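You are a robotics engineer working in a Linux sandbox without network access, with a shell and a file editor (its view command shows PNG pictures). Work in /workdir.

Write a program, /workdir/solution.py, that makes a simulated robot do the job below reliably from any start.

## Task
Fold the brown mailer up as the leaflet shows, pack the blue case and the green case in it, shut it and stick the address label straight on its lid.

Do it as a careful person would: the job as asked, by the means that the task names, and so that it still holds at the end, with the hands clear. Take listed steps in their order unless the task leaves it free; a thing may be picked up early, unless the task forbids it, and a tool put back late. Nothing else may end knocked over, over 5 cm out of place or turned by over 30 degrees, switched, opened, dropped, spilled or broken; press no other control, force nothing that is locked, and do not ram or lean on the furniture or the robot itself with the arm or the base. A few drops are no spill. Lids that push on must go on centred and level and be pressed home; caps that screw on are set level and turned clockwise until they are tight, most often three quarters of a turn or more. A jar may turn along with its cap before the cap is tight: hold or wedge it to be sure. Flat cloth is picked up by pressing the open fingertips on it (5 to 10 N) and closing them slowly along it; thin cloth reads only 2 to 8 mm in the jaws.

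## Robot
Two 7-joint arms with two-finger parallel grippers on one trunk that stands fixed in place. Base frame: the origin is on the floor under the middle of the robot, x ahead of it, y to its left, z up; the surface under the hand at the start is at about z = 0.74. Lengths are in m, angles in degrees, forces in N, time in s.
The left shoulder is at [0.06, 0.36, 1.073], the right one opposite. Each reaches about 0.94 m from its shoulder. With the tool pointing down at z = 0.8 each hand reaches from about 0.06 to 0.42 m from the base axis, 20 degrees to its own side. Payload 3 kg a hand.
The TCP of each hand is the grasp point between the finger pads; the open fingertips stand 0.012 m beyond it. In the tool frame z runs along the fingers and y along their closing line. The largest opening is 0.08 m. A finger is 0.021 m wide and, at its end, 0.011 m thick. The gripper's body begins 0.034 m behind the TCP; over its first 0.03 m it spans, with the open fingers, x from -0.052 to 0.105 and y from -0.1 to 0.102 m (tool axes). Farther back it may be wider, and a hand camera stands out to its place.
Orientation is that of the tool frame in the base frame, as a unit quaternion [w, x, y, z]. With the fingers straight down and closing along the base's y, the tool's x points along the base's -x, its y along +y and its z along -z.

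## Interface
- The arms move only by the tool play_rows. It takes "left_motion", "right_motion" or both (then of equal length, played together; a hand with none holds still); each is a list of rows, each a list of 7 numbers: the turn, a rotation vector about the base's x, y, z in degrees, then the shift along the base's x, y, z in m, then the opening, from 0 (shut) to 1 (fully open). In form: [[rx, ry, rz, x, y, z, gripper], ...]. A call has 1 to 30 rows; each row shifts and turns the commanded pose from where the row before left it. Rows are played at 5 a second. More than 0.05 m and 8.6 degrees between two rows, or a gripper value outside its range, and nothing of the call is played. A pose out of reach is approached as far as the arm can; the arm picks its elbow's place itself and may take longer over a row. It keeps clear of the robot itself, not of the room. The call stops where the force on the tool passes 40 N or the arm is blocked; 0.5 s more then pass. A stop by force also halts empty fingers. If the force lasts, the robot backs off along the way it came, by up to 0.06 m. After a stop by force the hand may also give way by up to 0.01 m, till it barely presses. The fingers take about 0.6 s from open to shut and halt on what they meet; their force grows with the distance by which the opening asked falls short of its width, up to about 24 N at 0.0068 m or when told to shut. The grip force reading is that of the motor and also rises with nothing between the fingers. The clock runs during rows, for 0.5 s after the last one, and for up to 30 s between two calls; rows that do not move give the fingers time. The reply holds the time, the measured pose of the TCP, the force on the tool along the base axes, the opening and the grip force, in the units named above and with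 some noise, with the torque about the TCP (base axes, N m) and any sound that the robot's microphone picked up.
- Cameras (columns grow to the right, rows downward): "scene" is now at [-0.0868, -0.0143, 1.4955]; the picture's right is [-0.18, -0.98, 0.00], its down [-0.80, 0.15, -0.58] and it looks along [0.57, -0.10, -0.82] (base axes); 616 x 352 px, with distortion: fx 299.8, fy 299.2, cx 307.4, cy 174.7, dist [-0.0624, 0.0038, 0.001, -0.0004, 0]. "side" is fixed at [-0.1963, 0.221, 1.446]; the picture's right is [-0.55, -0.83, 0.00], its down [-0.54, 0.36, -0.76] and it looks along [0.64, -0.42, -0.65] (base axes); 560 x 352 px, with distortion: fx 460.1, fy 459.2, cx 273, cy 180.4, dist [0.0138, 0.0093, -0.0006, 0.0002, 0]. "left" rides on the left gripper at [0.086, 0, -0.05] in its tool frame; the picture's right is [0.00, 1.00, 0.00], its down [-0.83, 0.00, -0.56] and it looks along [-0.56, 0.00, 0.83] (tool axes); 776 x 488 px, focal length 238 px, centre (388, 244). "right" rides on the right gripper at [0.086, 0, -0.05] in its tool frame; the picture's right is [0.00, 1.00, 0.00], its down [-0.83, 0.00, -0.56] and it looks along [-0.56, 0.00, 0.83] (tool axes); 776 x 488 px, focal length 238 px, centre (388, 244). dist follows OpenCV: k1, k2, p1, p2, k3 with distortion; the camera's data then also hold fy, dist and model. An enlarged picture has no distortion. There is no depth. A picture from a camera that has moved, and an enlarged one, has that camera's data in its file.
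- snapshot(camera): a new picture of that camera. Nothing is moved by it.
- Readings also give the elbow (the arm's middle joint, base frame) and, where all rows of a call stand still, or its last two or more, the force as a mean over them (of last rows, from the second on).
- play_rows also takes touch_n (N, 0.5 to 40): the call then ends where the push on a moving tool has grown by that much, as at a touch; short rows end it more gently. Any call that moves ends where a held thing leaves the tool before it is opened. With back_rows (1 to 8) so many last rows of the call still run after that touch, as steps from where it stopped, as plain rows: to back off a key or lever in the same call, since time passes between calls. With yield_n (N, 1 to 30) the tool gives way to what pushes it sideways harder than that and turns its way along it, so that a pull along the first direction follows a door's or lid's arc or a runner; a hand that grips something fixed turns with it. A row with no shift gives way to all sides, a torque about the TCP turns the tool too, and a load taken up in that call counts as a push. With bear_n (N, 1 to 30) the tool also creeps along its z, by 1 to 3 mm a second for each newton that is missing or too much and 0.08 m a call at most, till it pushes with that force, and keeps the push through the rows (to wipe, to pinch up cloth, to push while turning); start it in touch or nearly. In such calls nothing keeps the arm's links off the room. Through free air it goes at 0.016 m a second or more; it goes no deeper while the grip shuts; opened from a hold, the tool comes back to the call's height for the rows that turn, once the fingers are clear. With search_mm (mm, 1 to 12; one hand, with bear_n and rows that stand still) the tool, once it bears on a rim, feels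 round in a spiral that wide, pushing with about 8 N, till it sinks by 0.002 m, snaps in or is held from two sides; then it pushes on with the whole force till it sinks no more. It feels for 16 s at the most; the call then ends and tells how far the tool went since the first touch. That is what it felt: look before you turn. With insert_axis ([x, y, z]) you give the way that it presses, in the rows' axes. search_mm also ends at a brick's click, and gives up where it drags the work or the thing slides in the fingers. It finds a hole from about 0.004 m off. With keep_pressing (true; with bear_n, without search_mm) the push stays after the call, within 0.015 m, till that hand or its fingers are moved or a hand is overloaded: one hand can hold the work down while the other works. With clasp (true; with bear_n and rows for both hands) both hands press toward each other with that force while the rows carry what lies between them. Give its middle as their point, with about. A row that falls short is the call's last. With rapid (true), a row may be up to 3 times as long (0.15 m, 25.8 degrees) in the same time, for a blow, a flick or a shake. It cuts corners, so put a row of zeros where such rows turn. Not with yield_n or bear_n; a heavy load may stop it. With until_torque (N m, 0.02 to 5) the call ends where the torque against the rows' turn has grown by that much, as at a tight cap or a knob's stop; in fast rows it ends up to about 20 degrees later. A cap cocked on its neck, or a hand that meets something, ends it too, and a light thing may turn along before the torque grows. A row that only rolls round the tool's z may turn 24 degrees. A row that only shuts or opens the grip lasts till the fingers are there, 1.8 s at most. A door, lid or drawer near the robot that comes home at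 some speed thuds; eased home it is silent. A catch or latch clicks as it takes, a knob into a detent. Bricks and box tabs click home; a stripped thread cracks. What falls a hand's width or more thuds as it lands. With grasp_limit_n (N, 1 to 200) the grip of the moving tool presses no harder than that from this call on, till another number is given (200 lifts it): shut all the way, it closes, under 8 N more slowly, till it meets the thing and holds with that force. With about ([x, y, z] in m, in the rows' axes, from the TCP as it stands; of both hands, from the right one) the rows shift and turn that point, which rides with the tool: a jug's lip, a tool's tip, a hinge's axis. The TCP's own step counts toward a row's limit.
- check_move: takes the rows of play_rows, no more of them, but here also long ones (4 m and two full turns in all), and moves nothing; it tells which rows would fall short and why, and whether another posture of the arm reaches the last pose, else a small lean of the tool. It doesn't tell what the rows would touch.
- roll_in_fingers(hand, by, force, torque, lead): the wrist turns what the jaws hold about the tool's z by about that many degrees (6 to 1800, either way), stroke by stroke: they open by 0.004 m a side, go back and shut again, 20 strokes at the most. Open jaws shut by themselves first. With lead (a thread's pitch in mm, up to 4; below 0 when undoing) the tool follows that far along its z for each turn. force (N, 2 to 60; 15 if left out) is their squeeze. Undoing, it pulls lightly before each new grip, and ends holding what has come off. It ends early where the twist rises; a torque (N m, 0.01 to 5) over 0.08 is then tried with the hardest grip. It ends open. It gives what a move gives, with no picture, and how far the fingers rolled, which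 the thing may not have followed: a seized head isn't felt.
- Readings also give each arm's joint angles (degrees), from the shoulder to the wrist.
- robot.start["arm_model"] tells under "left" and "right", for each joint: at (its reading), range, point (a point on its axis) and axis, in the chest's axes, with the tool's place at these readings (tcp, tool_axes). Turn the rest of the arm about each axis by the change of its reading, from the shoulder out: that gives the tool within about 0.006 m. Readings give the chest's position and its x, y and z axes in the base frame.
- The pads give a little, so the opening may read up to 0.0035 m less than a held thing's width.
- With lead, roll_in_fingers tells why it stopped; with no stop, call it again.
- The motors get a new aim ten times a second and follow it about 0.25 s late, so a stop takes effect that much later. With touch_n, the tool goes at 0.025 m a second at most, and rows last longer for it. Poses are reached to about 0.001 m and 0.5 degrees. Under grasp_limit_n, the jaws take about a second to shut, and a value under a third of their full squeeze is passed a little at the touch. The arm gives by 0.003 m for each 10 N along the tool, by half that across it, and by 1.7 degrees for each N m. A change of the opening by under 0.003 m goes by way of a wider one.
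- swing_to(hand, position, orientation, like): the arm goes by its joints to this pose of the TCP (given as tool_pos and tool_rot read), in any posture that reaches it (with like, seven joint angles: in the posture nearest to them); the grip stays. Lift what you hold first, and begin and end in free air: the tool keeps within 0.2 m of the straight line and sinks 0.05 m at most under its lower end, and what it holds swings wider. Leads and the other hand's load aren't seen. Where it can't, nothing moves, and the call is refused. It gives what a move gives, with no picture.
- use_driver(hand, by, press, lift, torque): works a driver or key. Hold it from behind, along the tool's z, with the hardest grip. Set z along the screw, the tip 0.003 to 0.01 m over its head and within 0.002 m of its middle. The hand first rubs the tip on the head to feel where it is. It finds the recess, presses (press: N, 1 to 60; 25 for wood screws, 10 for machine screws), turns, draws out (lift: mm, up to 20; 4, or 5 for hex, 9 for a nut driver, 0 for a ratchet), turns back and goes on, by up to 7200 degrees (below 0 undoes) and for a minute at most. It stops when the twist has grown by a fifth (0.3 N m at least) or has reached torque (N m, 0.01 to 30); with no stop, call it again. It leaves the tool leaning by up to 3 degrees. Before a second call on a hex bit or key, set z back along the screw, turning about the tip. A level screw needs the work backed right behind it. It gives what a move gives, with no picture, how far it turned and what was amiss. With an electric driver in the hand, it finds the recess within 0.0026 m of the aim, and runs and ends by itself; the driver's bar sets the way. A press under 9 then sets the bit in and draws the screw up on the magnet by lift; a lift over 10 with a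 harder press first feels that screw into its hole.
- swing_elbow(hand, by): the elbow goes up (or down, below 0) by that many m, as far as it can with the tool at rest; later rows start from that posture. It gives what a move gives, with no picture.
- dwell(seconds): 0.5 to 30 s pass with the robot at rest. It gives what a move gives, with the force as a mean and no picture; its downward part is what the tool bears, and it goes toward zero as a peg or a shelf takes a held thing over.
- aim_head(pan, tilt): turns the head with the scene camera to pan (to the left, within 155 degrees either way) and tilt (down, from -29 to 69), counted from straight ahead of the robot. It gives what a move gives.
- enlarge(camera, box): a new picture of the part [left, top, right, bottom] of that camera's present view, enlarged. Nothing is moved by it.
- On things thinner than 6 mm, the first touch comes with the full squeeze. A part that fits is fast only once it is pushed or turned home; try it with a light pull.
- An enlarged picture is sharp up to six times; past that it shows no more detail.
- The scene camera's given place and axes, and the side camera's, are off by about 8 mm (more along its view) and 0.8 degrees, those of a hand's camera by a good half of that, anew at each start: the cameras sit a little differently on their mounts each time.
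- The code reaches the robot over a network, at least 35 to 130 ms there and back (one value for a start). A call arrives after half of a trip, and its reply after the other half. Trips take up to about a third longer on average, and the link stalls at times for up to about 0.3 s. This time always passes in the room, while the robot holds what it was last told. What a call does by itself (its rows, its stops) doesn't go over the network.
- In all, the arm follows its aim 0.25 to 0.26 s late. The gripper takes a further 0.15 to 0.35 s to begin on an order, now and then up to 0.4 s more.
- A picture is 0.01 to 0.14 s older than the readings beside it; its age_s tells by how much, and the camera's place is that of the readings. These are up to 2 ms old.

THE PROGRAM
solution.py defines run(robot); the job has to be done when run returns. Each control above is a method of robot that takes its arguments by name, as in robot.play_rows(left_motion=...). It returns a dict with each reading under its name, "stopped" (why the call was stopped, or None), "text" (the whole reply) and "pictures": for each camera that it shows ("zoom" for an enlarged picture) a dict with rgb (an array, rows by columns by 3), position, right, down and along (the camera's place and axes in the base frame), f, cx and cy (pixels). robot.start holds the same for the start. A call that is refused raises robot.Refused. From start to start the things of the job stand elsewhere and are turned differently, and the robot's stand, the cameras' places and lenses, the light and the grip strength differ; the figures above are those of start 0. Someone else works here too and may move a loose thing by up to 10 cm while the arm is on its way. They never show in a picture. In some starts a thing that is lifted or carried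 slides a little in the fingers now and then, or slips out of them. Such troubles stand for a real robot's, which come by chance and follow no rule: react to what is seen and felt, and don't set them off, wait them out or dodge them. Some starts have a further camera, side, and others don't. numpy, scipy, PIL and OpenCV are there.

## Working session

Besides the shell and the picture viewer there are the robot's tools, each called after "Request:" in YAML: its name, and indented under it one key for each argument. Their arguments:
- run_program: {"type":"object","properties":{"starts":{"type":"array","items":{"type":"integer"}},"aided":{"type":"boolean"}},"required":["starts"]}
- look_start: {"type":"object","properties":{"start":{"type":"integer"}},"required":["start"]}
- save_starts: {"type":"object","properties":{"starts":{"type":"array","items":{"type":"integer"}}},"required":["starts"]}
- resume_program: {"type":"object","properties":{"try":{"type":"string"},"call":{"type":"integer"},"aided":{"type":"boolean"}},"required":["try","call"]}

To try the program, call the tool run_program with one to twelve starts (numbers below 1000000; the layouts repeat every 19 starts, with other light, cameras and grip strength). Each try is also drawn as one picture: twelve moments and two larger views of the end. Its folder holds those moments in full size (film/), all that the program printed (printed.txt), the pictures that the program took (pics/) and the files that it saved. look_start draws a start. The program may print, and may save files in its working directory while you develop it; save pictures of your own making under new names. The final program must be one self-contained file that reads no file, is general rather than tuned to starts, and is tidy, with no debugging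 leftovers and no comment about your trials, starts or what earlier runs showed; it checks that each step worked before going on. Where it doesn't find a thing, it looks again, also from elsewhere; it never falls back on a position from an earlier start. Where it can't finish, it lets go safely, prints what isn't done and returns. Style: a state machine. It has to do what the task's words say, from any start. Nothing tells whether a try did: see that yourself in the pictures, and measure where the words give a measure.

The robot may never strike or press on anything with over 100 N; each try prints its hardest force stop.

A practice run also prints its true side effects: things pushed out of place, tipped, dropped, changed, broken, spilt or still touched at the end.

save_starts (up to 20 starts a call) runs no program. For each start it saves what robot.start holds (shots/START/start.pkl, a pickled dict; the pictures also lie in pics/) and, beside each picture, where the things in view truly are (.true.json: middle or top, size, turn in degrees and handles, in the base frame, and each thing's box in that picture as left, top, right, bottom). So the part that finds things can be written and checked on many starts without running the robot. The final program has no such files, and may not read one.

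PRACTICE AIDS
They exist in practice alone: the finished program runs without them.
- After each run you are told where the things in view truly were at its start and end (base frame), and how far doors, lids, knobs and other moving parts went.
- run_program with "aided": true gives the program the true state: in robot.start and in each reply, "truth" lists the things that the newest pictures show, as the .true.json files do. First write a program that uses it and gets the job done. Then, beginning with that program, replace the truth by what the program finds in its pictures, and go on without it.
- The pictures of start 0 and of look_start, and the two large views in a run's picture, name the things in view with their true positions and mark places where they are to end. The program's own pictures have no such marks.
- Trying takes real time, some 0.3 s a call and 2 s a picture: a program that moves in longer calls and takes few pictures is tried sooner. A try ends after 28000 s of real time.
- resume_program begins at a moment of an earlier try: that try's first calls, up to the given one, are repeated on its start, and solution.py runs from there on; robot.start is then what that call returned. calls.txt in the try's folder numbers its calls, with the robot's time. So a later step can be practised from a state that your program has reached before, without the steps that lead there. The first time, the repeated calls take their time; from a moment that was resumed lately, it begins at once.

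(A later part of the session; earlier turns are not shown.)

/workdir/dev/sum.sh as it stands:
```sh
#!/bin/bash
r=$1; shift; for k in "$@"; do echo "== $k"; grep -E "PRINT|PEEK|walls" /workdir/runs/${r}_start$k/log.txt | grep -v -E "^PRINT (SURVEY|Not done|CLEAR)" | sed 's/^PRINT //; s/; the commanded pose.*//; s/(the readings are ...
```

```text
start 127: the program ran to its end; ended at 1100 s after 846 calls; force stops 0; side effects: none; picture: runs/079_start127/film.png
truly, at the start (base frame, m): brown mailer middle [0.671, -0.094, 0.742], turned 155.0 degrees; case middle [0.522, 0.176, 0.748], turned 105.0 degrees; brown mailer inside top [0.669, -0.097, 0.743], turned 155.0 degrees; case middle [0.772, 0.157, 0.748], turned -65.0 degrees; address label middle [0.661, -0.47, 0.815], turned -90.0 degrees; brown mailer right lid wing middle [0.525, -0.188, 0.742], turned to -0.0 degrees (shut 90.0, open 0.0); brown mailer right back ear middle [0.55, -0.118, 0.742], turned to -0.0 degrees (shut 90.0, open 0.0); guide pin middle [0.59, 0.315, 0.792], turned -90.0 degrees; brown mailer tuck flap middle [0.58, -0.29, 0.742], turned to 0.0 degrees (shut 90.0, open 0.0); brown mailer lid middle [0.609, -0.228, 0.742], turned to -0.0 degrees (shut 90.0, open 0.0); guide pin middle [0.54, 0.315, 0.792], turned -90.0 degrees; brown mailer back wall middle [0.64, -0.161, 0.742], turned to -0.1 degrees (shut 90.0, open 0.0); brown mailer right outer wall middle [0.569, -0.046, 0.742], turned to -0.0 degrees (shut 90.0, open 0.0); brown mailer right wall top middle [0.54, -0.033, 0.742], turned to -0.0 degrees (shut 90.0, open 0.0); pin block middle [0.565, 0.315, 0.752], turned -90.0 degrees; brown mailer right inner wall middle [0.511, -0.02, 0.742],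 turned to -0.0 degrees (shut 90.0, open 0.0)
truly, at the end (base frame, m): brown mailer middle [0.541, -0.103, 0.741], turned -84.0 degrees; case middle [0.541, -0.105, 0.751], turned 95.0 degrees; brown mailer inside top [0.545, -0.103, 0.743], turned -84.0 degrees; case middle [0.54, -0.101, 0.767], turned -85.0 degrees; address label middle [0.541, -0.122, 0.799], turned -84.0 degrees; guide pin middle [0.54, 0.315, 0.792], turned -90.0 degrees; guide pin middle [0.59, 0.315, 0.792], turned -90.0 degrees; brown mailer right wall top middle [0.549, -0.183, 0.799], turned to 91.7 degrees (shut 90.0, open 0.0); pin block middle [0.565, 0.315, 0.752], turned -90.0 degrees; brown mailer right front ear middle [0.52, -0.186, 0.771], turned to 89.3 degrees (shut 90.0, open 0.0); brown mailer right outer wall middle [0.549, -0.186, 0.771], turned to 89.5 degrees (shut 90.0, open 0.0); brown mailer right lid wing middle [0.549, -0.173, 0.776], turned to 94.3 degrees (shut 90.0, open 0.0); brown mailer right inner wall middle [0.548, -0.179, 0.771], turned to 87.6 degrees (shut 90.0, open 0.0); brown mailer right back ear middle [0.574, -0.18, 0.768], turned to 89.4 degrees (shut 90.0, open 0.0); nest tray middle [0.565, 0.49, 0.757], turned -90.0 degrees; brown mailer lid middle [0.541, -0.103, 0.797], turned to 91.7 degrees (shut 90.0, open 0.0)
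truly, parts that move: brown mailer right lid wing turns from 90 (shut) to 0 (open) degrees: -0 at the start, -0 to -0 on the way, -0 at the end; brown mailer right back ear turns from 90 (shut) to 0 (open) degrees: -0 at the start, -0 to -0 on the way, 0 at the end; brown mailer tuck flap turns from 90 (shut) to 0 (open) degrees: 0 at the start, 0 to 0 on the way, 0 at the end; brown mailer lid turns from 90 (shut) to 0 (open) degrees: -0 at the start, -0 to -0 on the way, -0 at the end; brown mailer back wall turns from 90 (shut) to 0 (open) degrees: -0.1 at the start, -0.1 to -0.1 on the way, -0.1 at the end; brown mailer right outer wall turns from 90 (shut) to 0 (open) degrees: -0 at the start, -0 to -0 on the way, -0 at the end; brown mailer right wall top turns from 90 (shut) to 0 (open) degrees: -0 at the start, -0 to -0 on the way, -0 at the end; brown mailer right inner wall turns from 90 (shut) to 0 (open) degrees: -0 at the start, -0 to -0 on the way, -0 at the end
label [18.8 10.1] 1.2 rise 5.0
label [18.9 -1.4] 0.4 rise -2.2
The mailer is folded, packed, shut and labelled.

start 128: the program ran to its end; ended at 1113 s after 820 calls; force stops 0; side effects: none; picture: runs/079_start128/film.png
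truly, at the start (base frame, m): brown mailer middle [0.484, -0.229, 0.742], turned -41.0 degrees; case middle [0.378, 0.09, 0.748], turned -46.0 degrees; brown mailer inside top [0.486, -0.226, 0.743], turned -41.0 degrees; case middle [0.495, 0.079, 0.748], turned -124.0 degrees; address label middle [0.551, -0.466, 0.815], turned -80.0 degrees; leaflet middle [0.781, -0.055, 0.873], turned -76.0 degrees; brown mailer tuck flap middle [0.627, -0.067, 0.742], turned to -0.0 degrees (shut 90.0, open 0.0); brown mailer front wall middle [0.434, -0.285, 0.742], turned to -0.0 degrees (shut 90.0, open 0.0); brown mailer right front ear middle [0.51, -0.35, 0.742], turned to -0.0 degrees (shut 90.0, open 0.0); brown mailer left front ear middle [0.361, -0.218, 0.742], turned to 0.0 degrees (shut 90.0, open 0.0); brown mailer lid middle [0.581, -0.119, 0.742], turned to 0.0 degrees (shut 90.0, open 0.0); brown mailer right outer wall middle [0.568, -0.304, 0.742], turned to 0.1 degrees (shut 90.0, open 0.0); brown mailer left lid wing middle [0.511, -0.058, 0.742], turned to 0.2 degrees (shut 90.0, open 0.0); brown mailer left outer wall middle [0.399, -0.155, 0.742], turned to 0.0 degrees (shut 90.0, open 0.0); brown mailer right wall top middle [0.592, -0.325, 0.742], turned to 0.0 degrees (shut 90.0, open 0.0); brown mailer right lid wing middle [0.65, -0.181, 0.742], turned to -0.0 degrees (shut 90.0, open 0.0)
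truly, at the end (base frame, m): brown mailer middle [0.484, -0.102, 0.741], turned -90.0 degrees; case middle [0.484, -0.102, 0.751], turned -90.0 degrees; brown mailer inside top [0.488, -0.102, 0.743], turned -90.0 degrees; case middle [0.485, -0.103, 0.767], turned -91.0 degrees; address label middle [0.483, -0.122, 0.799], turned -90.0 degrees; guide pin middle [0.39, 0.315, 0.792], turned -90.0 degrees; guide pin middle [0.34, 0.315, 0.792], turned -90.0 degrees; small black plate middle [0.505, 0.325, 0.76], turned -90.0 degrees; brown mailer right wall top middle [0.484, -0.183, 0.8], turned to 90.5 degrees (shut 90.0, open 0.0); pin block middle [0.365, 0.315, 0.752], turned -90.0 degrees; small black plate middle [0.505, 0.405, 0.76], turned -90.0 degrees; ribbed rest middle [0.505, 0.365, 0.748], turned -90.0 degrees; brown mailer right front ear middle [0.456, -0.183, 0.771], turned to 89.3 degrees (shut 90.0, open 0.0); brown mailer right outer wall middle [0.484, -0.186, 0.771], turned to 89.5 degrees (shut 90.0, open 0.0); brown mailer right lid wing middle [0.487, -0.173, 0.776], turned to 93.7 degrees (shut 90.0, open 0.0); brown mailer right inner wall middle [0.484, -0.179, 0.771], turned to 88.8 degrees (shut 90.0, open 0.0)
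truly, parts that move: brown mailer tuck flap turns from 90 (shut) to 0 (open) degrees: -0 at the start, -0 to -0 on the way, -0 at the end; brown mailer front wall turns from 90 (shut) to 0 (open) degrees: -0 at the start, -0 to -0 on the way, -0 at the end; brown mailer right front ear turns from 90 (shut) to 0 (open) degrees: -0 at the start, -0 to -0 on the way, -0 at the end; brown mailer left front ear turns from 90 (shut) to 0 (open) degrees: 0 at the start, 0 to 0 on the way, 0 at the end; brown mailer lid turns from 90 (shut) to 0 (open) degrees: 0 at the start, 0 to 0 on the way, 0 at the end; brown mailer right outer wall turns from 90 (shut) to 0 (open) degrees: 0.1 at the start, 0.1 to 0.1 on the way, 0.1 at the end; brown mailer left lid wing turns from 90 (shut) to 0 (open) degrees: 0.2 at the start, 0.2 to 0.2 on the way, 0.2 at the end; brown mailer left outer wall turns from 90 (shut) to 0 (open) degrees: 0 at the start, 0 to 0 on the way, 0 at the end
label [19.6  8. ] -0.7 rise 4.1
label [19.4 -0.8] 0.2 rise -2.1
The mailer is folded, packed, shut and labelled.

start 129: the program ran to its end; ended at 1149 s after 859 calls; force stops 1, the hardest at 40 N; side effects: none; picture: runs/079_start129/film.png
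truly, at the start (base frame, m): brown mailer middle [0.49, -0.317, 0.742], turned 85.0 degrees; case middle [0.452, 0.128, 0.748], turned 87.0 degrees; brown mailer inside top [0.486, -0.316, 0.743], turned 85.0 degrees; case middle [0.404, -0.038, 0.748], turned 136.0 degrees; address label middle [0.603, -0.527, 0.815], turned -79.0 degrees; brown mailer left inner wall middle [0.475, -0.492, 0.742], turned to -0.0 degrees (shut 90.0, open 0.0); brown mailer left wall top middle [0.478, -0.461, 0.742], turned to -0.0 degrees (shut 90.0, open 0.0); brown mailer left outer wall middle [0.48, -0.429, 0.742], turned to -0.0 degrees (shut 90.0, open 0.0); brown mailer left back ear middle [0.409, -0.41, 0.742], turned to 0.0 degrees (shut 90.0, open 0.0); brown mailer left front ear middle [0.554, -0.422, 0.742], turned to -0.0 degrees (shut 90.0, open 0.0); label feeder middle [0.652, -0.517, 0.777], turned -79.0 degrees; leaflet middle [0.88, -0.112, 0.873], turned -92.0 degrees; brown mailer left lid wing middle [0.335, -0.397, 0.742], turned to -0.0 degrees (shut 90.0, open 0.0); brown mailer back wall middle [0.415, -0.311, 0.742], turned to -0.1 degrees (shut 90.0, open 0.0); brown mailer front wall middle [0.564, -0.323, 0.742], turned to -0.0 degrees (shut 90.0, open 0.0); brown mailer right inner wall middle [0.504, -0.141, 0.742], turned to -0.0 degrees (shut 90.0, open 0.0)
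truly, at the end (base frame, m): brown mailer middle [0.47, -0.146, 0.741], turned -88.0 degrees; case middle [0.472, -0.144, 0.751], turned 93.0 degrees; brown mailer inside top [0.474, -0.146, 0.743], turned -88.0 degrees; case middle [0.474, -0.145, 0.767], turned 92.0 degrees; address label middle [0.466, -0.167, 0.799], turned -88.0 degrees; guide pin middle [0.44, 0.265, 0.792], turned -90.0 degrees; guide pin middle [0.39, 0.265, 0.792], turned -90.0 degrees; brown mailer right wall top middle [0.473, -0.226, 0.799], turned to 91.6 degrees (shut 90.0, open 0.0); brown mailer right front ear middle [0.444, -0.227, 0.771], turned to 89.3 degrees (shut 90.0, open 0.0); brown mailer right outer wall middle [0.473, -0.229, 0.771], turned to 89.5 degrees (shut 90.0, open 0.0); brown mailer right lid wing middle [0.474, -0.216, 0.776], turned to 94.8 degrees (shut 90.0, open 0.0); pin block middle [0.415, 0.265, 0.752], turned -90.0 degrees; brown mailer right inner wall middle [0.473, -0.222, 0.771], turned to 87.7 degrees (shut 90.0, open 0.0); brown mailer right back ear middle [0.498, -0.225, 0.768], turned to 89.4 degrees (shut 90.0, open 0.0); nest tray middle [0.415, 0.44, 0.757], turned -90.0 degrees; small black plate middle [0.555, 0.355, 0.76], turned -90.0 degrees
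truly, parts that move: brown mailer left inner wall turns from 90 (shut) to 0 (open) degrees: -0 at the start, -0 to -0 on the way, -0 at the end; brown mailer left wall top turns from 90 (shut) to 0 (open) degrees: -0 at the start, -0 to -0 on the way, -0 at the end; brown mailer left outer wall turns from 90 (shut) to 0 (open) degrees: -0 at the start, -0 to -0 on the way, -0 at the end; brown mailer left back ear turns from 90 (shut) to 0 (open) degrees: 0 at the start, 0 to 0 on the way, 0 at the end; brown mailer left front ear turns from 90 (shut) to 0 (open) degrees: -0 at the start, -0 to -0 on the way, -0 at the end; brown mailer left lid wing turns from 90 (shut) to 0 (open) degrees: -0 at the start, -0 to -0 on the way, -0 at the end; brown mailer back wall turns from 90 (shut) to 0 (open) degrees: -0.1 at the start, -0.1 to -0.1 on the way, -0.1 at the end; brown mailer front wall turns from 90 (shut) to 0 (open) degrees: -0 at the start, -0 to -0 on the way, -0 at the end
label [20.6  4.1] -0.2 rise -0.7
label [20.7 -4.5] -0.3 rise -2.9
The mailer is folded, packed, shut and labelled.

start 130: the program ran to its end; ended at 1069 s after 815 calls; force stops 0; side effects: none; picture: runs/079_start130/film.png
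truly, at the start (base frame, m): brown mailer middle [0.612, -0.153, 0.742], turned -59.0 degrees; case middle [0.623, 0.162, 0.748], turned -140.0 degrees; brown mailer inside top [0.615, -0.151, 0.743], turned -59.0 degrees; case middle [0.512, 0.279, 0.748], turned 19.0 degrees; address label middle [0.496, -0.403, 0.815], turned -59.0 degrees; brown mailer left lid wing middle [0.689, 0.003, 0.742], turned to -0.0 degrees (shut 90.0, open 0.0); label feeder middle [0.539, -0.377, 0.777], turned -59.0 degrees; brown mailer front wall middle [0.548, -0.192, 0.742], turned to -0.0 degrees (shut 90.0, open 0.0); brown mailer left back ear middle [0.622, -0.03, 0.742], turned to 0.0 degrees (shut 90.0, open 0.0); brown mailer left inner wall middle [0.52, -0.002, 0.742], turned to -0.0 degrees (shut 90.0, open 0.0); brown mailer left front ear middle [0.498, -0.106, 0.742], turned to -0.0 degrees (shut 90.0, open 0.0); brown mailer left wall top middle [0.536, -0.029, 0.742], turned to -0.0 degrees (shut 90.0, open 0.0); guide pin middle [0.54, 0.365, 0.792], turned -90.0 degrees; brown mailer right front ear middle [0.601, -0.276, 0.742], turned to -0.0 degrees (shut 90.0, open 0.0); brown mailer left outer wall middle [0.553, -0.057, 0.742], turned to -0.0 degrees (shut 90.0, open 0.0); guide pin middle [0.49, 0.365, 0.792], turned -90.0 degrees
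truly, at the end (base frame, m): brown mailer middle [0.493, -0.046, 0.741], turned -89.0 degrees; case middle [0.493, -0.046, 0.751], turned -88.0 degrees; brown mailer inside top [0.497, -0.045, 0.743], turned -89.0 degrees; case middle [0.495, -0.045, 0.767], turned 91.0 degrees; address label middle [0.49, -0.064, 0.799], turned -90.0 degrees; guide pin middle [0.49, 0.365, 0.792], turned -89.0 degrees; guide pin middle [0.54, 0.365, 0.792], turned -90.0 degrees; label feeder middle [0.539, -0.377, 0.777], turned -59.0 degrees; pin block middle [0.515, 0.365, 0.752], turned -90.0 degrees; brown mailer right wall top middle [0.495, -0.126, 0.799], turned to 91.6 degrees (shut 90.0, open 0.0); brown mailer right front ear middle [0.466, -0.126, 0.77], turned to 89.3 degrees (shut 90.0, open 0.0); brown mailer right outer wall middle [0.495, -0.129, 0.771], turned to 89.5 degrees (shut 90.0, open 0.0); brown mailer right inner wall middle [0.494, -0.122, 0.771], turned to 87.7 degrees (shut 90.0, open 0.0); brown mailer right lid wing middle [0.496, -0.116, 0.776], turned to 93.9 degrees (shut 90.0, open 0.0); brown mailer right back ear middle [0.52, -0.125, 0.768], turned to 89.4 degrees (shut 90.0, open 0.0); nest tray middle [0.515, 0.54, 0.757], turned -90.0 degrees
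truly, parts that move: brown mailer left lid wing turns from 90 (shut) to 0 (open) degrees: -0 at the start, -0 to -0 on the way, -0 at the end; brown mailer front wall turns from 90 (shut) to 0 (open) degrees: -0 at the start, -0 to -0 on the way, -0 at the end; brown mailer left back ear turns from 90 (shut) to 0 (open) degrees: 0 at the start, 0 to 0 on the way, 0 at the end; brown mailer left inner wall turns from 90 (shut) to 0 (open) degrees: -0 at the start, -0 to -0 on the way, -0 at the end; brown mailer left front ear turns from 90 (shut) to 0 (open) degrees: -0 at the start, -0 to -0 on the way, -0 at the end; brown mailer left wall top turns from 90 (shut) to 0 (open) degrees: -0 at the start, -0 to -0 on the way, -0 at the end; brown mailer right front ear turns from 90 (shut) to 0 (open) degrees: -0 at the start, -0 to -0 on the way, 0 at the end; brown mailer left outer wall turns from 90 (shut) to 0 (open) degrees: -0 at the start, -0 to -0 on the way, -0 at the end
label [18.6  3.5] -0.7 rise 4.0
label [18.6 -3.5] -0.6 rise -3.0
The mailer is folded, packed, shut and labelled.

start 131: the program ran to its end; ended at 1076 s after 778 calls; force stops 1, the hardest at 40 N; side effects: none; picture: runs/079_start131/film.png
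truly, at the start (base frame, m): brown mailer middle [0.595, -0.063, 0.742], turned 46.0 degrees; case middle [0.544, 0.209, 0.748], turned 46.0 degrees; brown mailer inside top [0.592, -0.061, 0.743], turned 46.0 degrees; case middle [0.714, 0.157, 0.748], turned -170.0 degrees; address label middle [0.515, -0.418, 0.815], turned -84.0 degrees; brown mailer left inner wall middle [0.472, -0.19, 0.742], turned to -0.0 degrees (shut 90.0, open 0.0); brown mailer left wall top middle [0.494, -0.167, 0.742], turned to -0.0 degrees (shut 90.0, open 0.0); brown mailer left outer wall middle [0.516, -0.144, 0.742], turned to -0.0 degrees (shut 90.0, open 0.0); guide pin middle [0.54, 0.365, 0.792], turned -90.0 degrees; brown mailer left front ear middle [0.578, -0.186, 0.742], turned to -0.0 degrees (shut 90.0, open 0.0); brown mailer left back ear middle [0.473, -0.084, 0.742], turned to 0.0 degrees (shut 90.0, open 0.0); small black plate middle [0.655, 0.375, 0.76], turned -90.0 degrees; guide pin middle [0.49, 0.365, 0.792], turned -90.0 degrees; brown mailer right lid wing middle [0.554, 0.106, 0.742], turned to -0.0 degrees (shut 90.0, open 0.0); label feeder middle [0.565, -0.413, 0.777], turned -84.0 degrees; brown mailer right back ear middle [0.612, 0.059, 0.742], turned to -0.0 degrees (shut 90.0, open 0.0)
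truly, at the end (base frame, m): brown mailer middle [0.498, -0.052, 0.741], turned -87.0 degrees; case middle [0.498, -0.052, 0.751], turned 93.0 degrees; brown mailer inside top [0.502, -0.052, 0.743], turned -87.0 degrees; case middle [0.501, -0.052, 0.767], turned -87.0 degrees; address label middle [0.499, -0.073, 0.799], turned -87.0 degrees; guide pin middle [0.49, 0.365, 0.792], turned -90.0 degrees; guide pin middle [0.54, 0.365, 0.792], turned -90.0 degrees; pin block middle [0.515, 0.365, 0.752], turned -90.0 degrees; label feeder middle [0.565, -0.413, 0.777], turned -84.0 degrees; brown mailer right wall top middle [0.502, -0.132, 0.799], turned to 91.1 degrees (shut 90.0, open 0.0); brown mailer right front ear middle [0.473, -0.134, 0.771], turned to 89.3 degrees (shut 90.0, open 0.0); brown mailer right outer wall middle [0.502, -0.136, 0.771], turned to 89.5 degrees (shut 90.0, open 0.0); brown mailer right inner wall middle [0.501, -0.129, 0.771], turned to 88.2 degrees (shut 90.0, open 0.0); brown mailer right lid wing middle [0.503, -0.122, 0.776], turned to 95.2 degrees (shut 90.0, open 0.0); brown mailer right back ear middle [0.527, -0.131, 0.769], turned to 89.4 degrees (shut 90.0, open 0.0); nest tray middle [0.515, 0.54, 0.757], turned -90.0 degrees
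truly, parts that move: brown mailer left inner wall turns from 90 (shut) to 0 (open) degrees: -0 at the start, -0 to -0 on the way, -0 at the end; brown mailer left wall top turns from 90 (shut) to 0 (open) degrees: -0 at the start, -0 to -0 on the way, -0 at the end; brown mailer left outer wall turns from 90 (shut) to 0 (open) degrees: -0 at the start, -0 to -0 on the way, 0 at the end; brown mailer left front ear turns from 90 (shut) to 0 (open) degrees: -0 at the start, -0 to -0 on the way, -0 at the end; brown mailer left back ear turns from 90 (shut) to 0 (open) degrees: 0 at the start, 0 to 0 on the way, 0 at the end; brown mailer right lid wing turns from 90 (shut) to 0 (open) degrees: -0 at the start, -0 to -0 on the way, -0 at the end; brown mailer right back ear turns from 90 (shut) to 0 (open) degrees: -0 at the start, -0 to -0 on the way, -0 at the end; brown mailer right inner wall turns from 90 (shut) to 0 (open) degrees: -0 at the start, -0 to -0 on the way, -0 at the end
label [20.4  9.1] 0.2 rise 1.3
label [20.3 -0.2] 0.0 rise -2.5
The mailer is folded, packed, shut and labelled.

start 132: the program ran to its end; ended at 1133 s after 893 calls; force stops 0; side effects: none; picture: runs/079_start132/film.png
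truly, at the start (base frame, m): brown mailer middle [0.506, -0.101, 0.742], turned -84.0 degrees; case middle [0.502, 0.146, 0.748], turned 5.0 degrees; brown mailer inside top [0.51, -0.1, 0.743], turned -84.0 degrees; case middle [0.658, 0.142, 0.748], turned 80.0 degrees; address label middle [0.629, -0.439, 0.815], turned -58.0 degrees; label feeder middle [0.672, -0.413, 0.777], turned -58.0 degrees; brown mailer right inner wall middle [0.523, -0.276, 0.742], turned to -0.0 degrees (shut 90.0, open 0.0); brown mailer right wall top middle [0.52, -0.245, 0.742], turned to -0.0 degrees (shut 90.0, open 0.0); brown mailer left lid wing middle [0.642, 0.006, 0.742], turned to -0.0 degrees (shut 90.0, open 0.0); brown mailer right outer wall middle [0.517, -0.213, 0.742], turned to -0.0 degrees (shut 90.0, open 0.0); brown mailer left back ear middle [0.568, 0.005, 0.742], turned to 0.0 degrees (shut 90.0, open 0.0); brown mailer right back ear middle [0.588, -0.193, 0.742], turned to -0.0 degrees (shut 90.0, open 0.0); brown mailer left inner wall middle [0.488, 0.075, 0.742], turned to -0.0 degrees (shut 90.0, open 0.0); brown mailer right front ear middle [0.443, -0.207, 0.742], turned to -0.0 degrees (shut 90.0, open 0.0); brown mailer left wall top middle [0.491, 0.043, 0.742], turned to -0.0 degrees (shut 90.0, open 0.0); guide pin middle [0.54, 0.365, 0.792], turned -90.0 degrees
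truly, at the end (base frame, m): brown mailer middle [0.495, -0.058, 0.741], turned -88.0 degrees; case middle [0.494, -0.06, 0.751], turned 92.0 degrees; brown mailer inside top [0.499, -0.058, 0.743], turned -88.0 degrees; case middle [0.496, -0.059, 0.767], turned 92.0 degrees; address label middle [0.493, -0.077, 0.799], turned -88.0 degrees; guide pin middle [0.49, 0.365, 0.792], turned -90.0 degrees; guide pin middle [0.54, 0.365, 0.792], turned -90.0 degrees; pin block middle [0.515, 0.365, 0.752], turned -90.0 degrees; brown mailer right wall top middle [0.498, -0.139, 0.799], turned to 91.5 degrees (shut 90.0, open 0.0); brown mailer right front ear middle [0.469, -0.139, 0.771], turned to 89.3 degrees (shut 90.0, open 0.0); brown mailer right outer wall middle [0.498, -0.142, 0.771], turned to 89.5 degrees (shut 90.0, open 0.0); brown mailer right inner wall middle [0.497, -0.135, 0.771], turned to 87.8 degrees (shut 90.0, open 0.0); brown mailer right lid wing middle [0.499, -0.126, 0.777], turned to 101.2 degrees (shut 90.0, open 0.0); brown mailer right back ear middle [0.523, -0.138, 0.768], turned to 89.4 degrees (shut 90.0, open 0.0); small black plate middle [0.655, 0.375, 0.76], turned -90.0 degrees; nest tray middle [0.515, 0.54, 0.757], turned -90.0 degrees
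truly, parts that move: brown mailer right inner wall turns from 90 (shut) to 0 (open) degrees: -0 at the start, -0 to -0 on the way, -0 at the end; brown mailer right wall top turns from 90 (shut) to 0 (open) degrees: -0 at the start, -0 to -0 on the way, -0 at the end; brown mailer left lid wing turns from 90 (shut) to 0 (open) degrees: -0 at the start, -0 to -0 on the way, -0 at the end; brown mailer right outer wall turns from 90 (shut) to 0 (open) degrees: -0 at the start, -0 to -0 on the way, 0 at the end; brown mailer left back ear turns from 90 (shut) to 0 (open) degrees: 0 at the start, 0 to 0 on the way, 0 at the end; brown mailer right back ear turns from 90 (shut) to 0 (open) degrees: -0 at the start, -0 to -0 on the way, 0 at the end; brown mailer left inner wall turns from 90 (shut) to 0 (open) degrees: -0 at the start, -0 to -0 on the way, -0 at the end; brown mailer right front ear turns from 90 (shut) to 0 (open) degrees: -0 at the start, -0 to -0 on the way, -0 at the end
label [18.8  6.4] 0.1 rise -1.6
label [18.6 -2.5] 0.1 rise -1.6
The mailer is folded, packed, shut and labelled.

start 133: the program ran to its end; ended at 1073 s after 828 calls; force stops 1, the hardest at 40 N; side effects: none; picture: runs/079_start133/film.png
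truly, at the start (base frame, m): brown mailer middle [0.468, -0.281, 0.742], turned 6.0 degrees; case middle [0.357, 0.013, 0.748], turned -111.0 degrees; brown mailer inside top [0.467, -0.277, 0.743], turned 6.0 degrees; case middle [0.529, 0.172, 0.748], turned -144.0 degrees; address label middle [0.456, -0.49, 0.815], turned -77.0 degrees; label feeder middle [0.505, -0.479, 0.777], turned -77.0 degrees; brown mailer left front ear middle [0.377, -0.365, 0.742], turned to -0.0 degrees (shut 90.0, open 0.0); brown mailer tuck flap middle [0.443, -0.066, 0.742], turned to 0.0 degrees (shut 90.0, open 0.0); brown mailer right lid wing middle [0.543, -0.125, 0.742], turned to -0.0 degrees (shut 90.0, open 0.0); brown mailer left outer wall middle [0.356, -0.294, 0.742], turned to -0.0 degrees (shut 90.0, open 0.0); brown mailer front wall middle [0.476, -0.355, 0.742], turned to -0.0 degrees (shut 90.0, open 0.0); brown mailer left wall top middle [0.324, -0.297, 0.742], turned to -0.0 degrees (shut 90.0, open 0.0); brown mailer left inner wall middle [0.292, -0.301, 0.742], turned to -0.0 degrees (shut 90.0, open 0.0); leaflet middle [0.768, -0.067, 0.873], turned -79.0 degrees; brown mailer lid middle [0.451, -0.135, 0.742], turned to -0.0 degrees (shut 90.0, open 0.0); brown mailer left back ear middle [0.361, -0.22, 0.742], turned to 0.0 degrees (shut 90.0, open 0.0)
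truly, at the end (base frame, m): brown mailer middle [0.487, -0.102, 0.741], turned -91.0 degrees; case middle [0.487, -0.101, 0.751], turned -90.0 degrees; brown mailer inside top [0.491, -0.102, 0.743], turned -91.0 degrees; case middle [0.487, -0.102, 0.767], turned -90.0 degrees; address label middle [0.484, -0.121, 0.799], turned -91.0 degrees; guide pin middle [0.39, 0.315, 0.792], turned -90.0 degrees; guide pin middle [0.34, 0.315, 0.792], turned -90.0 degrees; small black plate middle [0.505, 0.325, 0.76], turned -90.0 degrees; brown mailer right wall top middle [0.486, -0.182, 0.799], turned to 90.9 degrees (shut 90.0, open 0.0); pin block middle [0.365, 0.315, 0.752], turned -90.0 degrees; small black plate middle [0.505, 0.405, 0.76], turned -90.0 degrees; ribbed rest middle [0.505, 0.365, 0.748], turned -90.0 degrees; label feeder middle [0.505, -0.479, 0.777], turned -78.0 degrees; brown mailer right front ear middle [0.458, -0.182, 0.771], turned to 89.3 degrees (shut 90.0, open 0.0); brown mailer right outer wall middle [0.486, -0.185, 0.771], turned to 89.5 degrees (shut 90.0, open 0.0); brown mailer right lid wing middle [0.488, -0.172, 0.776], turned to 94.9 degrees (shut 90.0, open 0.0)
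truly, parts that move: brown mailer left front ear turns from 90 (shut) to 0 (open) degrees: -0 at the start, -0 to -0 on the way, 0 at the end; brown mailer tuck flap turns from 90 (shut) to 0 (open) degrees: 0 at the start, 0 to 0 on the way, 0 at the end; brown mailer right lid wing turns from 90 (shut) to 0 (open) degrees: -0 at the start, -0 to -0 on the way, -0 at the end; brown mailer left outer wall turns from 90 (shut) to 0 (open) degrees: -0 at the start, -0 to -0 on the way, -0 at the end; brown mailer front wall turns from 90 (shut) to 0 (open) degrees: -0 at the start, -0 to -0 on the way, -0 at the end; brown mailer left wall top turns from 90 (shut) to 0 (open) degrees: -0 at the start, -0 to -0 on the way, -0 at the end; brown mailer left inner wall turns from 90 (shut) to 0 (open) degrees: -0 at the start, -0 to -0 on the way, -0 at the end; brown mailer lid turns from 90 (shut) to 0 (open) degrees: -0 at the start, -0 to -0 on the way, 0 at the end
label [19.   5.5] -1.0 rise 3.4
label [19.2 -3.4] -0.6 rise -3.1
The mailer is folded, packed, shut and labelled.

start 134: the program ran to its end; ended at 1041 s after 839 calls; force stops 4, the hardest at 40 N; side effects: order label is still touched; picture: runs/079_start134/film.png
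truly, at the start (base frame, m): brown mailer middle [0.569, -0.164, 0.742], turned 41.0 degrees; case middle [0.456, 0.173, 0.748], turned 89.0 degrees; brown mailer inside top [0.566, -0.161, 0.743], turned 41.0 degrees; case middle [0.718, 0.189, 0.748], turned 48.0 degrees; address label middle [0.675, -0.398, 0.815], turned -103.0 degrees; brown mailer right lid wing middle [0.543, 0.008, 0.742], turned to -0.0 degrees (shut 90.0, open 0.0); guide pin middle [0.54, 0.365, 0.792], turned -90.0 degrees; brown mailer right back ear middle [0.597, -0.044, 0.742], turned to -0.0 degrees (shut 90.0, open 0.0); brown mailer left wall top middle [0.459, -0.259, 0.742], turned to -0.0 degrees (shut 90.0, open 0.0); brown mailer left outer wall middle [0.484, -0.238, 0.742], turned to -0.0 degrees (shut 90.0, open 0.0); brown mailer left inner wall middle [0.435, -0.28, 0.742], turned to -0.0 degrees (shut 90.0, open 0.0); guide pin middle [0.49, 0.365, 0.792], turned -90.0 degrees; brown mailer left front ear middle [0.541, -0.285, 0.742], turned to -0.0 degrees (shut 90.0, open 0.0); brown mailer left back ear middle [0.446, -0.174, 0.742], turned to 0.0 degrees (shut 90.0, open 0.0); brown mailer right inner wall middle [0.703, -0.049, 0.742], turned to -0.0 degrees (shut 90.0, open 0.0); brown mailer tuck flap middle [0.428, 0.0, 0.742], turned to 0.0 degrees (shut 90.0, open 0.0)
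truly, at the end (base frame, m): brown mailer middle [0.507, -0.04, 0.741], turned -90.0 degrees; case middle [0.509, -0.038, 0.751], turned 91.0 degrees; brown mailer inside top [0.511, -0.04, 0.743], turned -90.0 degrees; case middle [0.512, -0.039, 0.767], turned 91.0 degrees; address label middle [0.436, -0.346, 1.021], turned 42.0 degrees; guide pin middle [0.49, 0.365, 0.792], turned -90.0 degrees; guide pin middle [0.54, 0.365, 0.792], turned -90.0 degrees; pin block middle [0.515, 0.365, 0.752], turned -90.0 degrees; brown mailer right lid wing middle [0.509, -0.11, 0.811], turned to 94.5 degrees (shut 90.0, open 0.0); brown mailer right wall top middle [0.508, -0.12, 0.799], turned to 93.3 degrees (shut 90.0, open 0.0); brown mailer right front ear middle [0.479, -0.12, 0.771], turned to 89.3 degrees (shut 90.0, open 0.0); brown mailer right outer wall middle [0.508, -0.124, 0.771], turned to 89.5 degrees (shut 90.0, open 0.0); brown mailer right inner wall middle [0.508, -0.116, 0.771], turned to 86.0 degrees (shut 90.0, open 0.0); nest tray middle [0.515, 0.54, 0.757], turned -90.0 degrees; small black plate middle [0.655, 0.375, 0.76], turned -90.0 degrees; brown mailer right back ear middle [0.535, -0.12, 0.77], turned to 89.3 degrees (shut 90.0, open 0.0)
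truly, parts that move: brown mailer right lid wing turns from 90 (shut) to 0 (open) degrees: -0 at the start, -0 to -0 on the way, -0 at the end; brown mailer right back ear turns from 90 (shut) to 0 (open) degrees: -0 at the start, -0 to -0 on the way, -0 at the end; brown mailer left wall top turns from 90 (shut) to 0 (open) degrees: -0 at the start, -0 to -0 on the way, -0 at the end; brown mailer left outer wall turns from 90 (shut) to 0 (open) degrees: -0 at the start, -0 to -0 on the way, -0 at the end; brown mailer left inner wall turns from 90 (shut) to 0 (open) degrees: -0 at the start, -0 to -0 on the way, -0 at the end; brown mailer left front ear turns from 90 (shut) to 0 (open) degrees: -0 at the start, -0 to -0 on the way, -0 at the end; brown mailer left back ear turns from 90 (shut) to 0 (open) degrees: 0 at the start, 0 to 0 on the way, 0 at the end; brown mailer right inner wall turns from 90 (shut) to 0 (open) degrees: -0 at the start, -0 to -0 on the way, -0 at the end
Not done: sticking the label on; pressing the label down; ma

start 135: the program ran to its end; ended at 1121 s after 840 calls; force stops 0; side effects: teach block tipped; teach pin0 tipped; teach pin1 tipped; teach block was pushed out of place; teach rest was pushed out of place; picture: runs/079_start135/film.png
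truly, at the start (base frame, m): brown mailer middle [0.56, -0.1, 0.742], turned -161.0 degrees; case middle [0.498, 0.273, 0.748], turned 46.0 degrees; brown mailer inside top [0.562, -0.104, 0.743], turned -161.0 degrees; case middle [0.46, 0.135, 0.748], turned 155.0 degrees; address label middle [0.571, -0.422, 0.815], turned -104.0 degrees; brown mailer front wall middle [0.536, -0.03, 0.742], turned to -0.0 degrees (shut 90.0, open 0.0); brown mailer left front ear middle [0.631, 0.001, 0.742], turned to -0.0 degrees (shut 90.0, open 0.0); guide pin middle [0.49, 0.365, 0.792], turned -90.0 degrees; guide pin middle [0.44, 0.365, 0.792], turned -90.0 degrees; brown mailer right front ear middle [0.442, -0.063, 0.742], turned to -0.0 degrees (shut 90.0, open 0.0); brown mailer right lid wing middle [0.52, -0.269, 0.742], turned to -0.0 degrees (shut 90.0, open 0.0); pin block middle [0.465, 0.365, 0.752], turned -90.0 degrees; brown mailer left outer wall middle [0.667, -0.063, 0.742], turned to -0.0 degrees (shut 90.0, open 0.0); small black plate middle [0.605, 0.375, 0.76], turned -90.0 degrees; brown mailer right back ear middle [0.49, -0.201, 0.742], turned to -0.0 degrees (shut 90.0, open 0.0); brown mailer left wall top middle [0.697, -0.053, 0.742], turned to -0.0 degrees (shut 90.0, open 0.0)
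truly, at the end (base frame, m): brown mailer middle [0.49, -0.046, 0.741], turned -89.0 degrees; case middle [0.491, -0.048, 0.751], turned -89.0 degrees; brown mailer inside top [0.494, -0.046, 0.743], turned -89.0 degrees; case middle [0.492, -0.046, 0.767], turned 91.0 degrees; address label middle [0.489, -0.064, 0.799], turned -89.0 degrees; brown mailer right wall top middle [0.492, -0.127, 0.799], turned to 91.2 degrees (shut 90.0, open 0.0); label feeder middle [0.619, -0.434, 0.777], turned -104.0 degrees; brown mailer right front ear middle [0.464, -0.127, 0.77], turned to 89.3 degrees (shut 90.0, open 0.0); brown mailer right outer wall middle [0.492, -0.13, 0.771], turned to 89.5 degrees (shut 90.0, open 0.0); nest tray middle [0.465, 0.54, 0.757], turned -90.0 degrees; brown mailer right inner wall middle [0.492, -0.123, 0.771], turned to 88.1 degrees (shut 90.0, open 0.0); brown mailer right lid wing middle [0.494, -0.117, 0.776], turned to 94.6 degrees (shut 90.0, open 0.0); brown mailer right back ear middle [0.517, -0.126, 0.768], turned to 89.4 degrees (shut 90.0, open 0.0); small black plate middle [0.655, 0.445, 0.76], turned -33.0 degrees; brown mailer lid middle [0.49, -0.046, 0.797], turned to 91.7 degrees (shut 90.0, open 0.0); brown mailer left wall top middle [0.488, 0.034, 0.799], turned to 91.2 degrees (shut 90.0, open 0.0)
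truly, parts that move: brown mailer front wall turns from 90 (shut) to 0 (open) degrees: -0 at the start, -0 to -0 on the way, -0 at the end; brown mailer left front ear turns from 90 (shut) to 0 (open) degrees: -0 at the start, -0 to -0 on the way, -0 at the end; brown mailer right front ear turns from 90 (shut) to 0 (open) degrees: -0 at the start, -0 to -0 on the way, -0 at the end; brown mailer right lid wing turns from 90 (shut) to 0 (open) degrees: -0 at the start, -0 to -0 on the way, 0 at the end; brown mailer left outer wall turns from 90 (shut) to 0 (open) degrees: -0 at the start, -0 to -0 on the way, -0 at the end; brown mailer right back ear turns from 90 (shut) to 0 (open) degrees: -0 at the start, -0 to -0 on the way, -0 at the end; brown mailer left wall top turns from 90 (shut) to 0 (open) degrees: -0 at the start, -0 to -0 on the way, -0 at the end; brown mailer lid turns from 90 (shut) to 0 (open) degrees: -0 at the start, -0 to -0 on the way, -0 at the end
label [18.   5.6] 0.2 rise 4.4
label [17.8 -1.9] -0.3 rise -1.9
The mailer is folded, packed, shut and labelled.
```

```bash
cd /workdir/dev; cp -r ../runs/079_start134 ../runs/079_start135 ../data/ 2>/dev/null; W=220 ./sum.sh 079 134 135 | grep -v -E "^[A-Z_]+ t[0-9]+ *$" | cut -c1-220
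```

```text
== 134
ARRANGE t171 #129 @482 -40 -88  
FRONT_FLAP t223 #170 @490 -41 -86 fw=37 
PLACE t223 #173 @490 -41 -86  
TUCK_FLAP t257 #198 @483 -39 -88 tuck=28 
BACK_WALL t330 #249 @482 -38 -88 bw=86 lid=5 tuck=2 lbe=-12 rbe=-13 
FRONT_WALL t390 #296 @488 -5 -89 fw=83 bw=81 lfe=-15 rfe=-15 
RIGHT_FRONT_EAR t411 #311 @485 -6 -90 bw=76 rfe=91 
RIGHT_BACK_EAR t425 #324 @488 -6 -89 bw=84 rbe=92 
RIGHT_FLAP t500 #379 @488 -5 -89 rwt=14 riw=18 
NUDGE t517 #392 @487 -6 -89  
RIGHT_WALL t553 #416 @487 -6 -89 row=91 rwt=95 riw=85 
TRIM t553 #416 @487 -6 -89  
LEFT_FRONT_EAR t612 #464 @485 -39 -89 lfe=93 
LEFT_BACK_EAR t626 #477 @484 -38 -88 lbe=93 
LEFT_FLAP t674 #510 @485 -40 -88 lwt=14 liw=17 
LEFT_WALL t708 #534 @484 -39 -88 low=89 lwt=95 liw=85 
PACK t774 #591 @486 -39 -88 lid=-15 
LEFT_WING t793 #606 @481 -37 -85 lid=-5 tuck=-3 llw=95 
RIGHT_WING t826 #637 @476 -40 -90 lid=-0 rlw=96 
SQUARE t826 #637 @476 -40 -90  
TUCK t858 #668 @501 -42 -89 tuck=40 
SHUT t887 #689 @501 -42 -90 bw=91 lid=96 tuck=90 
HOME t907 #706 @501 -42 -89 lid=90 
PEEL t944 #729 @501 -42 -89  
LABEL t963 #741 @501 -42 -89  
  ! the right  row 6 (right hand):  40 N 
LABEL t975 #752 @508 -40 -90  
  ! the label is not in sight
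LABEL t989 #770 @507 -40 -90 bw=87 
  ! the label is not in sight
LABEL t1001 #788 @508 -40 -90  
  ! the label is not in sight
LABEL t1015 #806 @507 -39 -90  
  ! the label is not in sight
LABEL t1027 #824 @508 -40 -90  
  ! the label is not in sight
== 135
  ! the left  row 3 (left hand): the force on the tool changed by as much as was asked
ARRANGE t164 #123 @429 -31 -91  
FRONT_FLAP t219 #165 @435 -34 -89 fw=38 
PLACE t219 #168 @435 -34 -89  
TUCK_FLAP t285 #216 @430 -32 -91 tuck=44 
BACK_WALL t355 #267 @431 -32 -91 bw=87 tuck=1 lbe=-13 rbe=-14 
FRONT_WALL t417 #314 @469 -32 -92 fw=82 lid=4 lfe=-13 rfe=-13 
RIGHT_FRONT_EAR t438 #329 @469 -32 -92 bw=77 rfe=91 
RIGHT_BACK_EAR t452 #342 @469 -32 -92 bw=85 rbe=92 
RIGHT_FLAP t530 #397 @469 -31 -92 bw=81 rwt=15 riw=19 
NUDGE t548 #410 @469 -31 -92 bw=87 
RIGHT_WALL t586 #434 @469 -31 -92 row=90 rwt=97 riw=85 
TRIM t586 #434 @469 -31 -92  
LEFT_FRONT_EAR t646 #482 @471 -44 -88 fw=87 lfe=92 
LEFT_BACK_EAR t661 #495 @472 -44 -88 lbe=90 
LEFT_FLAP t715 #530 @473 -45 -88 lwt=13 liw=16 
LEFT_WALL t751 #554 @473 -45 -88 low=90 lwt=95 liw=85 
PACK t823 #614 @473 -45 -88 lid=-18 
LEFT_WING t844 #629 @468 -43 -85 lid=-6 tuck=-4 llw=94 
RIGHT_WING t879 #660 @464 -45 -88 lid=-0 rlw=96 
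SQUARE t879 #660 @464 -45 -88  
TUCK t915 #691 @487 -47 -88 tuck=42 
SHUT t943 #711 @486 -46 -89 bw=92 lid=95 tuck=90 
HOME t964 #728 @486 -46 -89 lid=90 
PEEL t1006 #757 @486 -46 -89  
label [18.   5.6] 0.2 rise 4.4
LABEL t1046 #782 @491 -46 -89 bw=84 
PRESS t1095 #815 @491 -46 -89  
label [17.8 -1.9] -0.3 rise -1.9
SEAT t1120 #840 @491 -46 -89 bw=92 
The mailer is folded, packed, shut and labelled.
```

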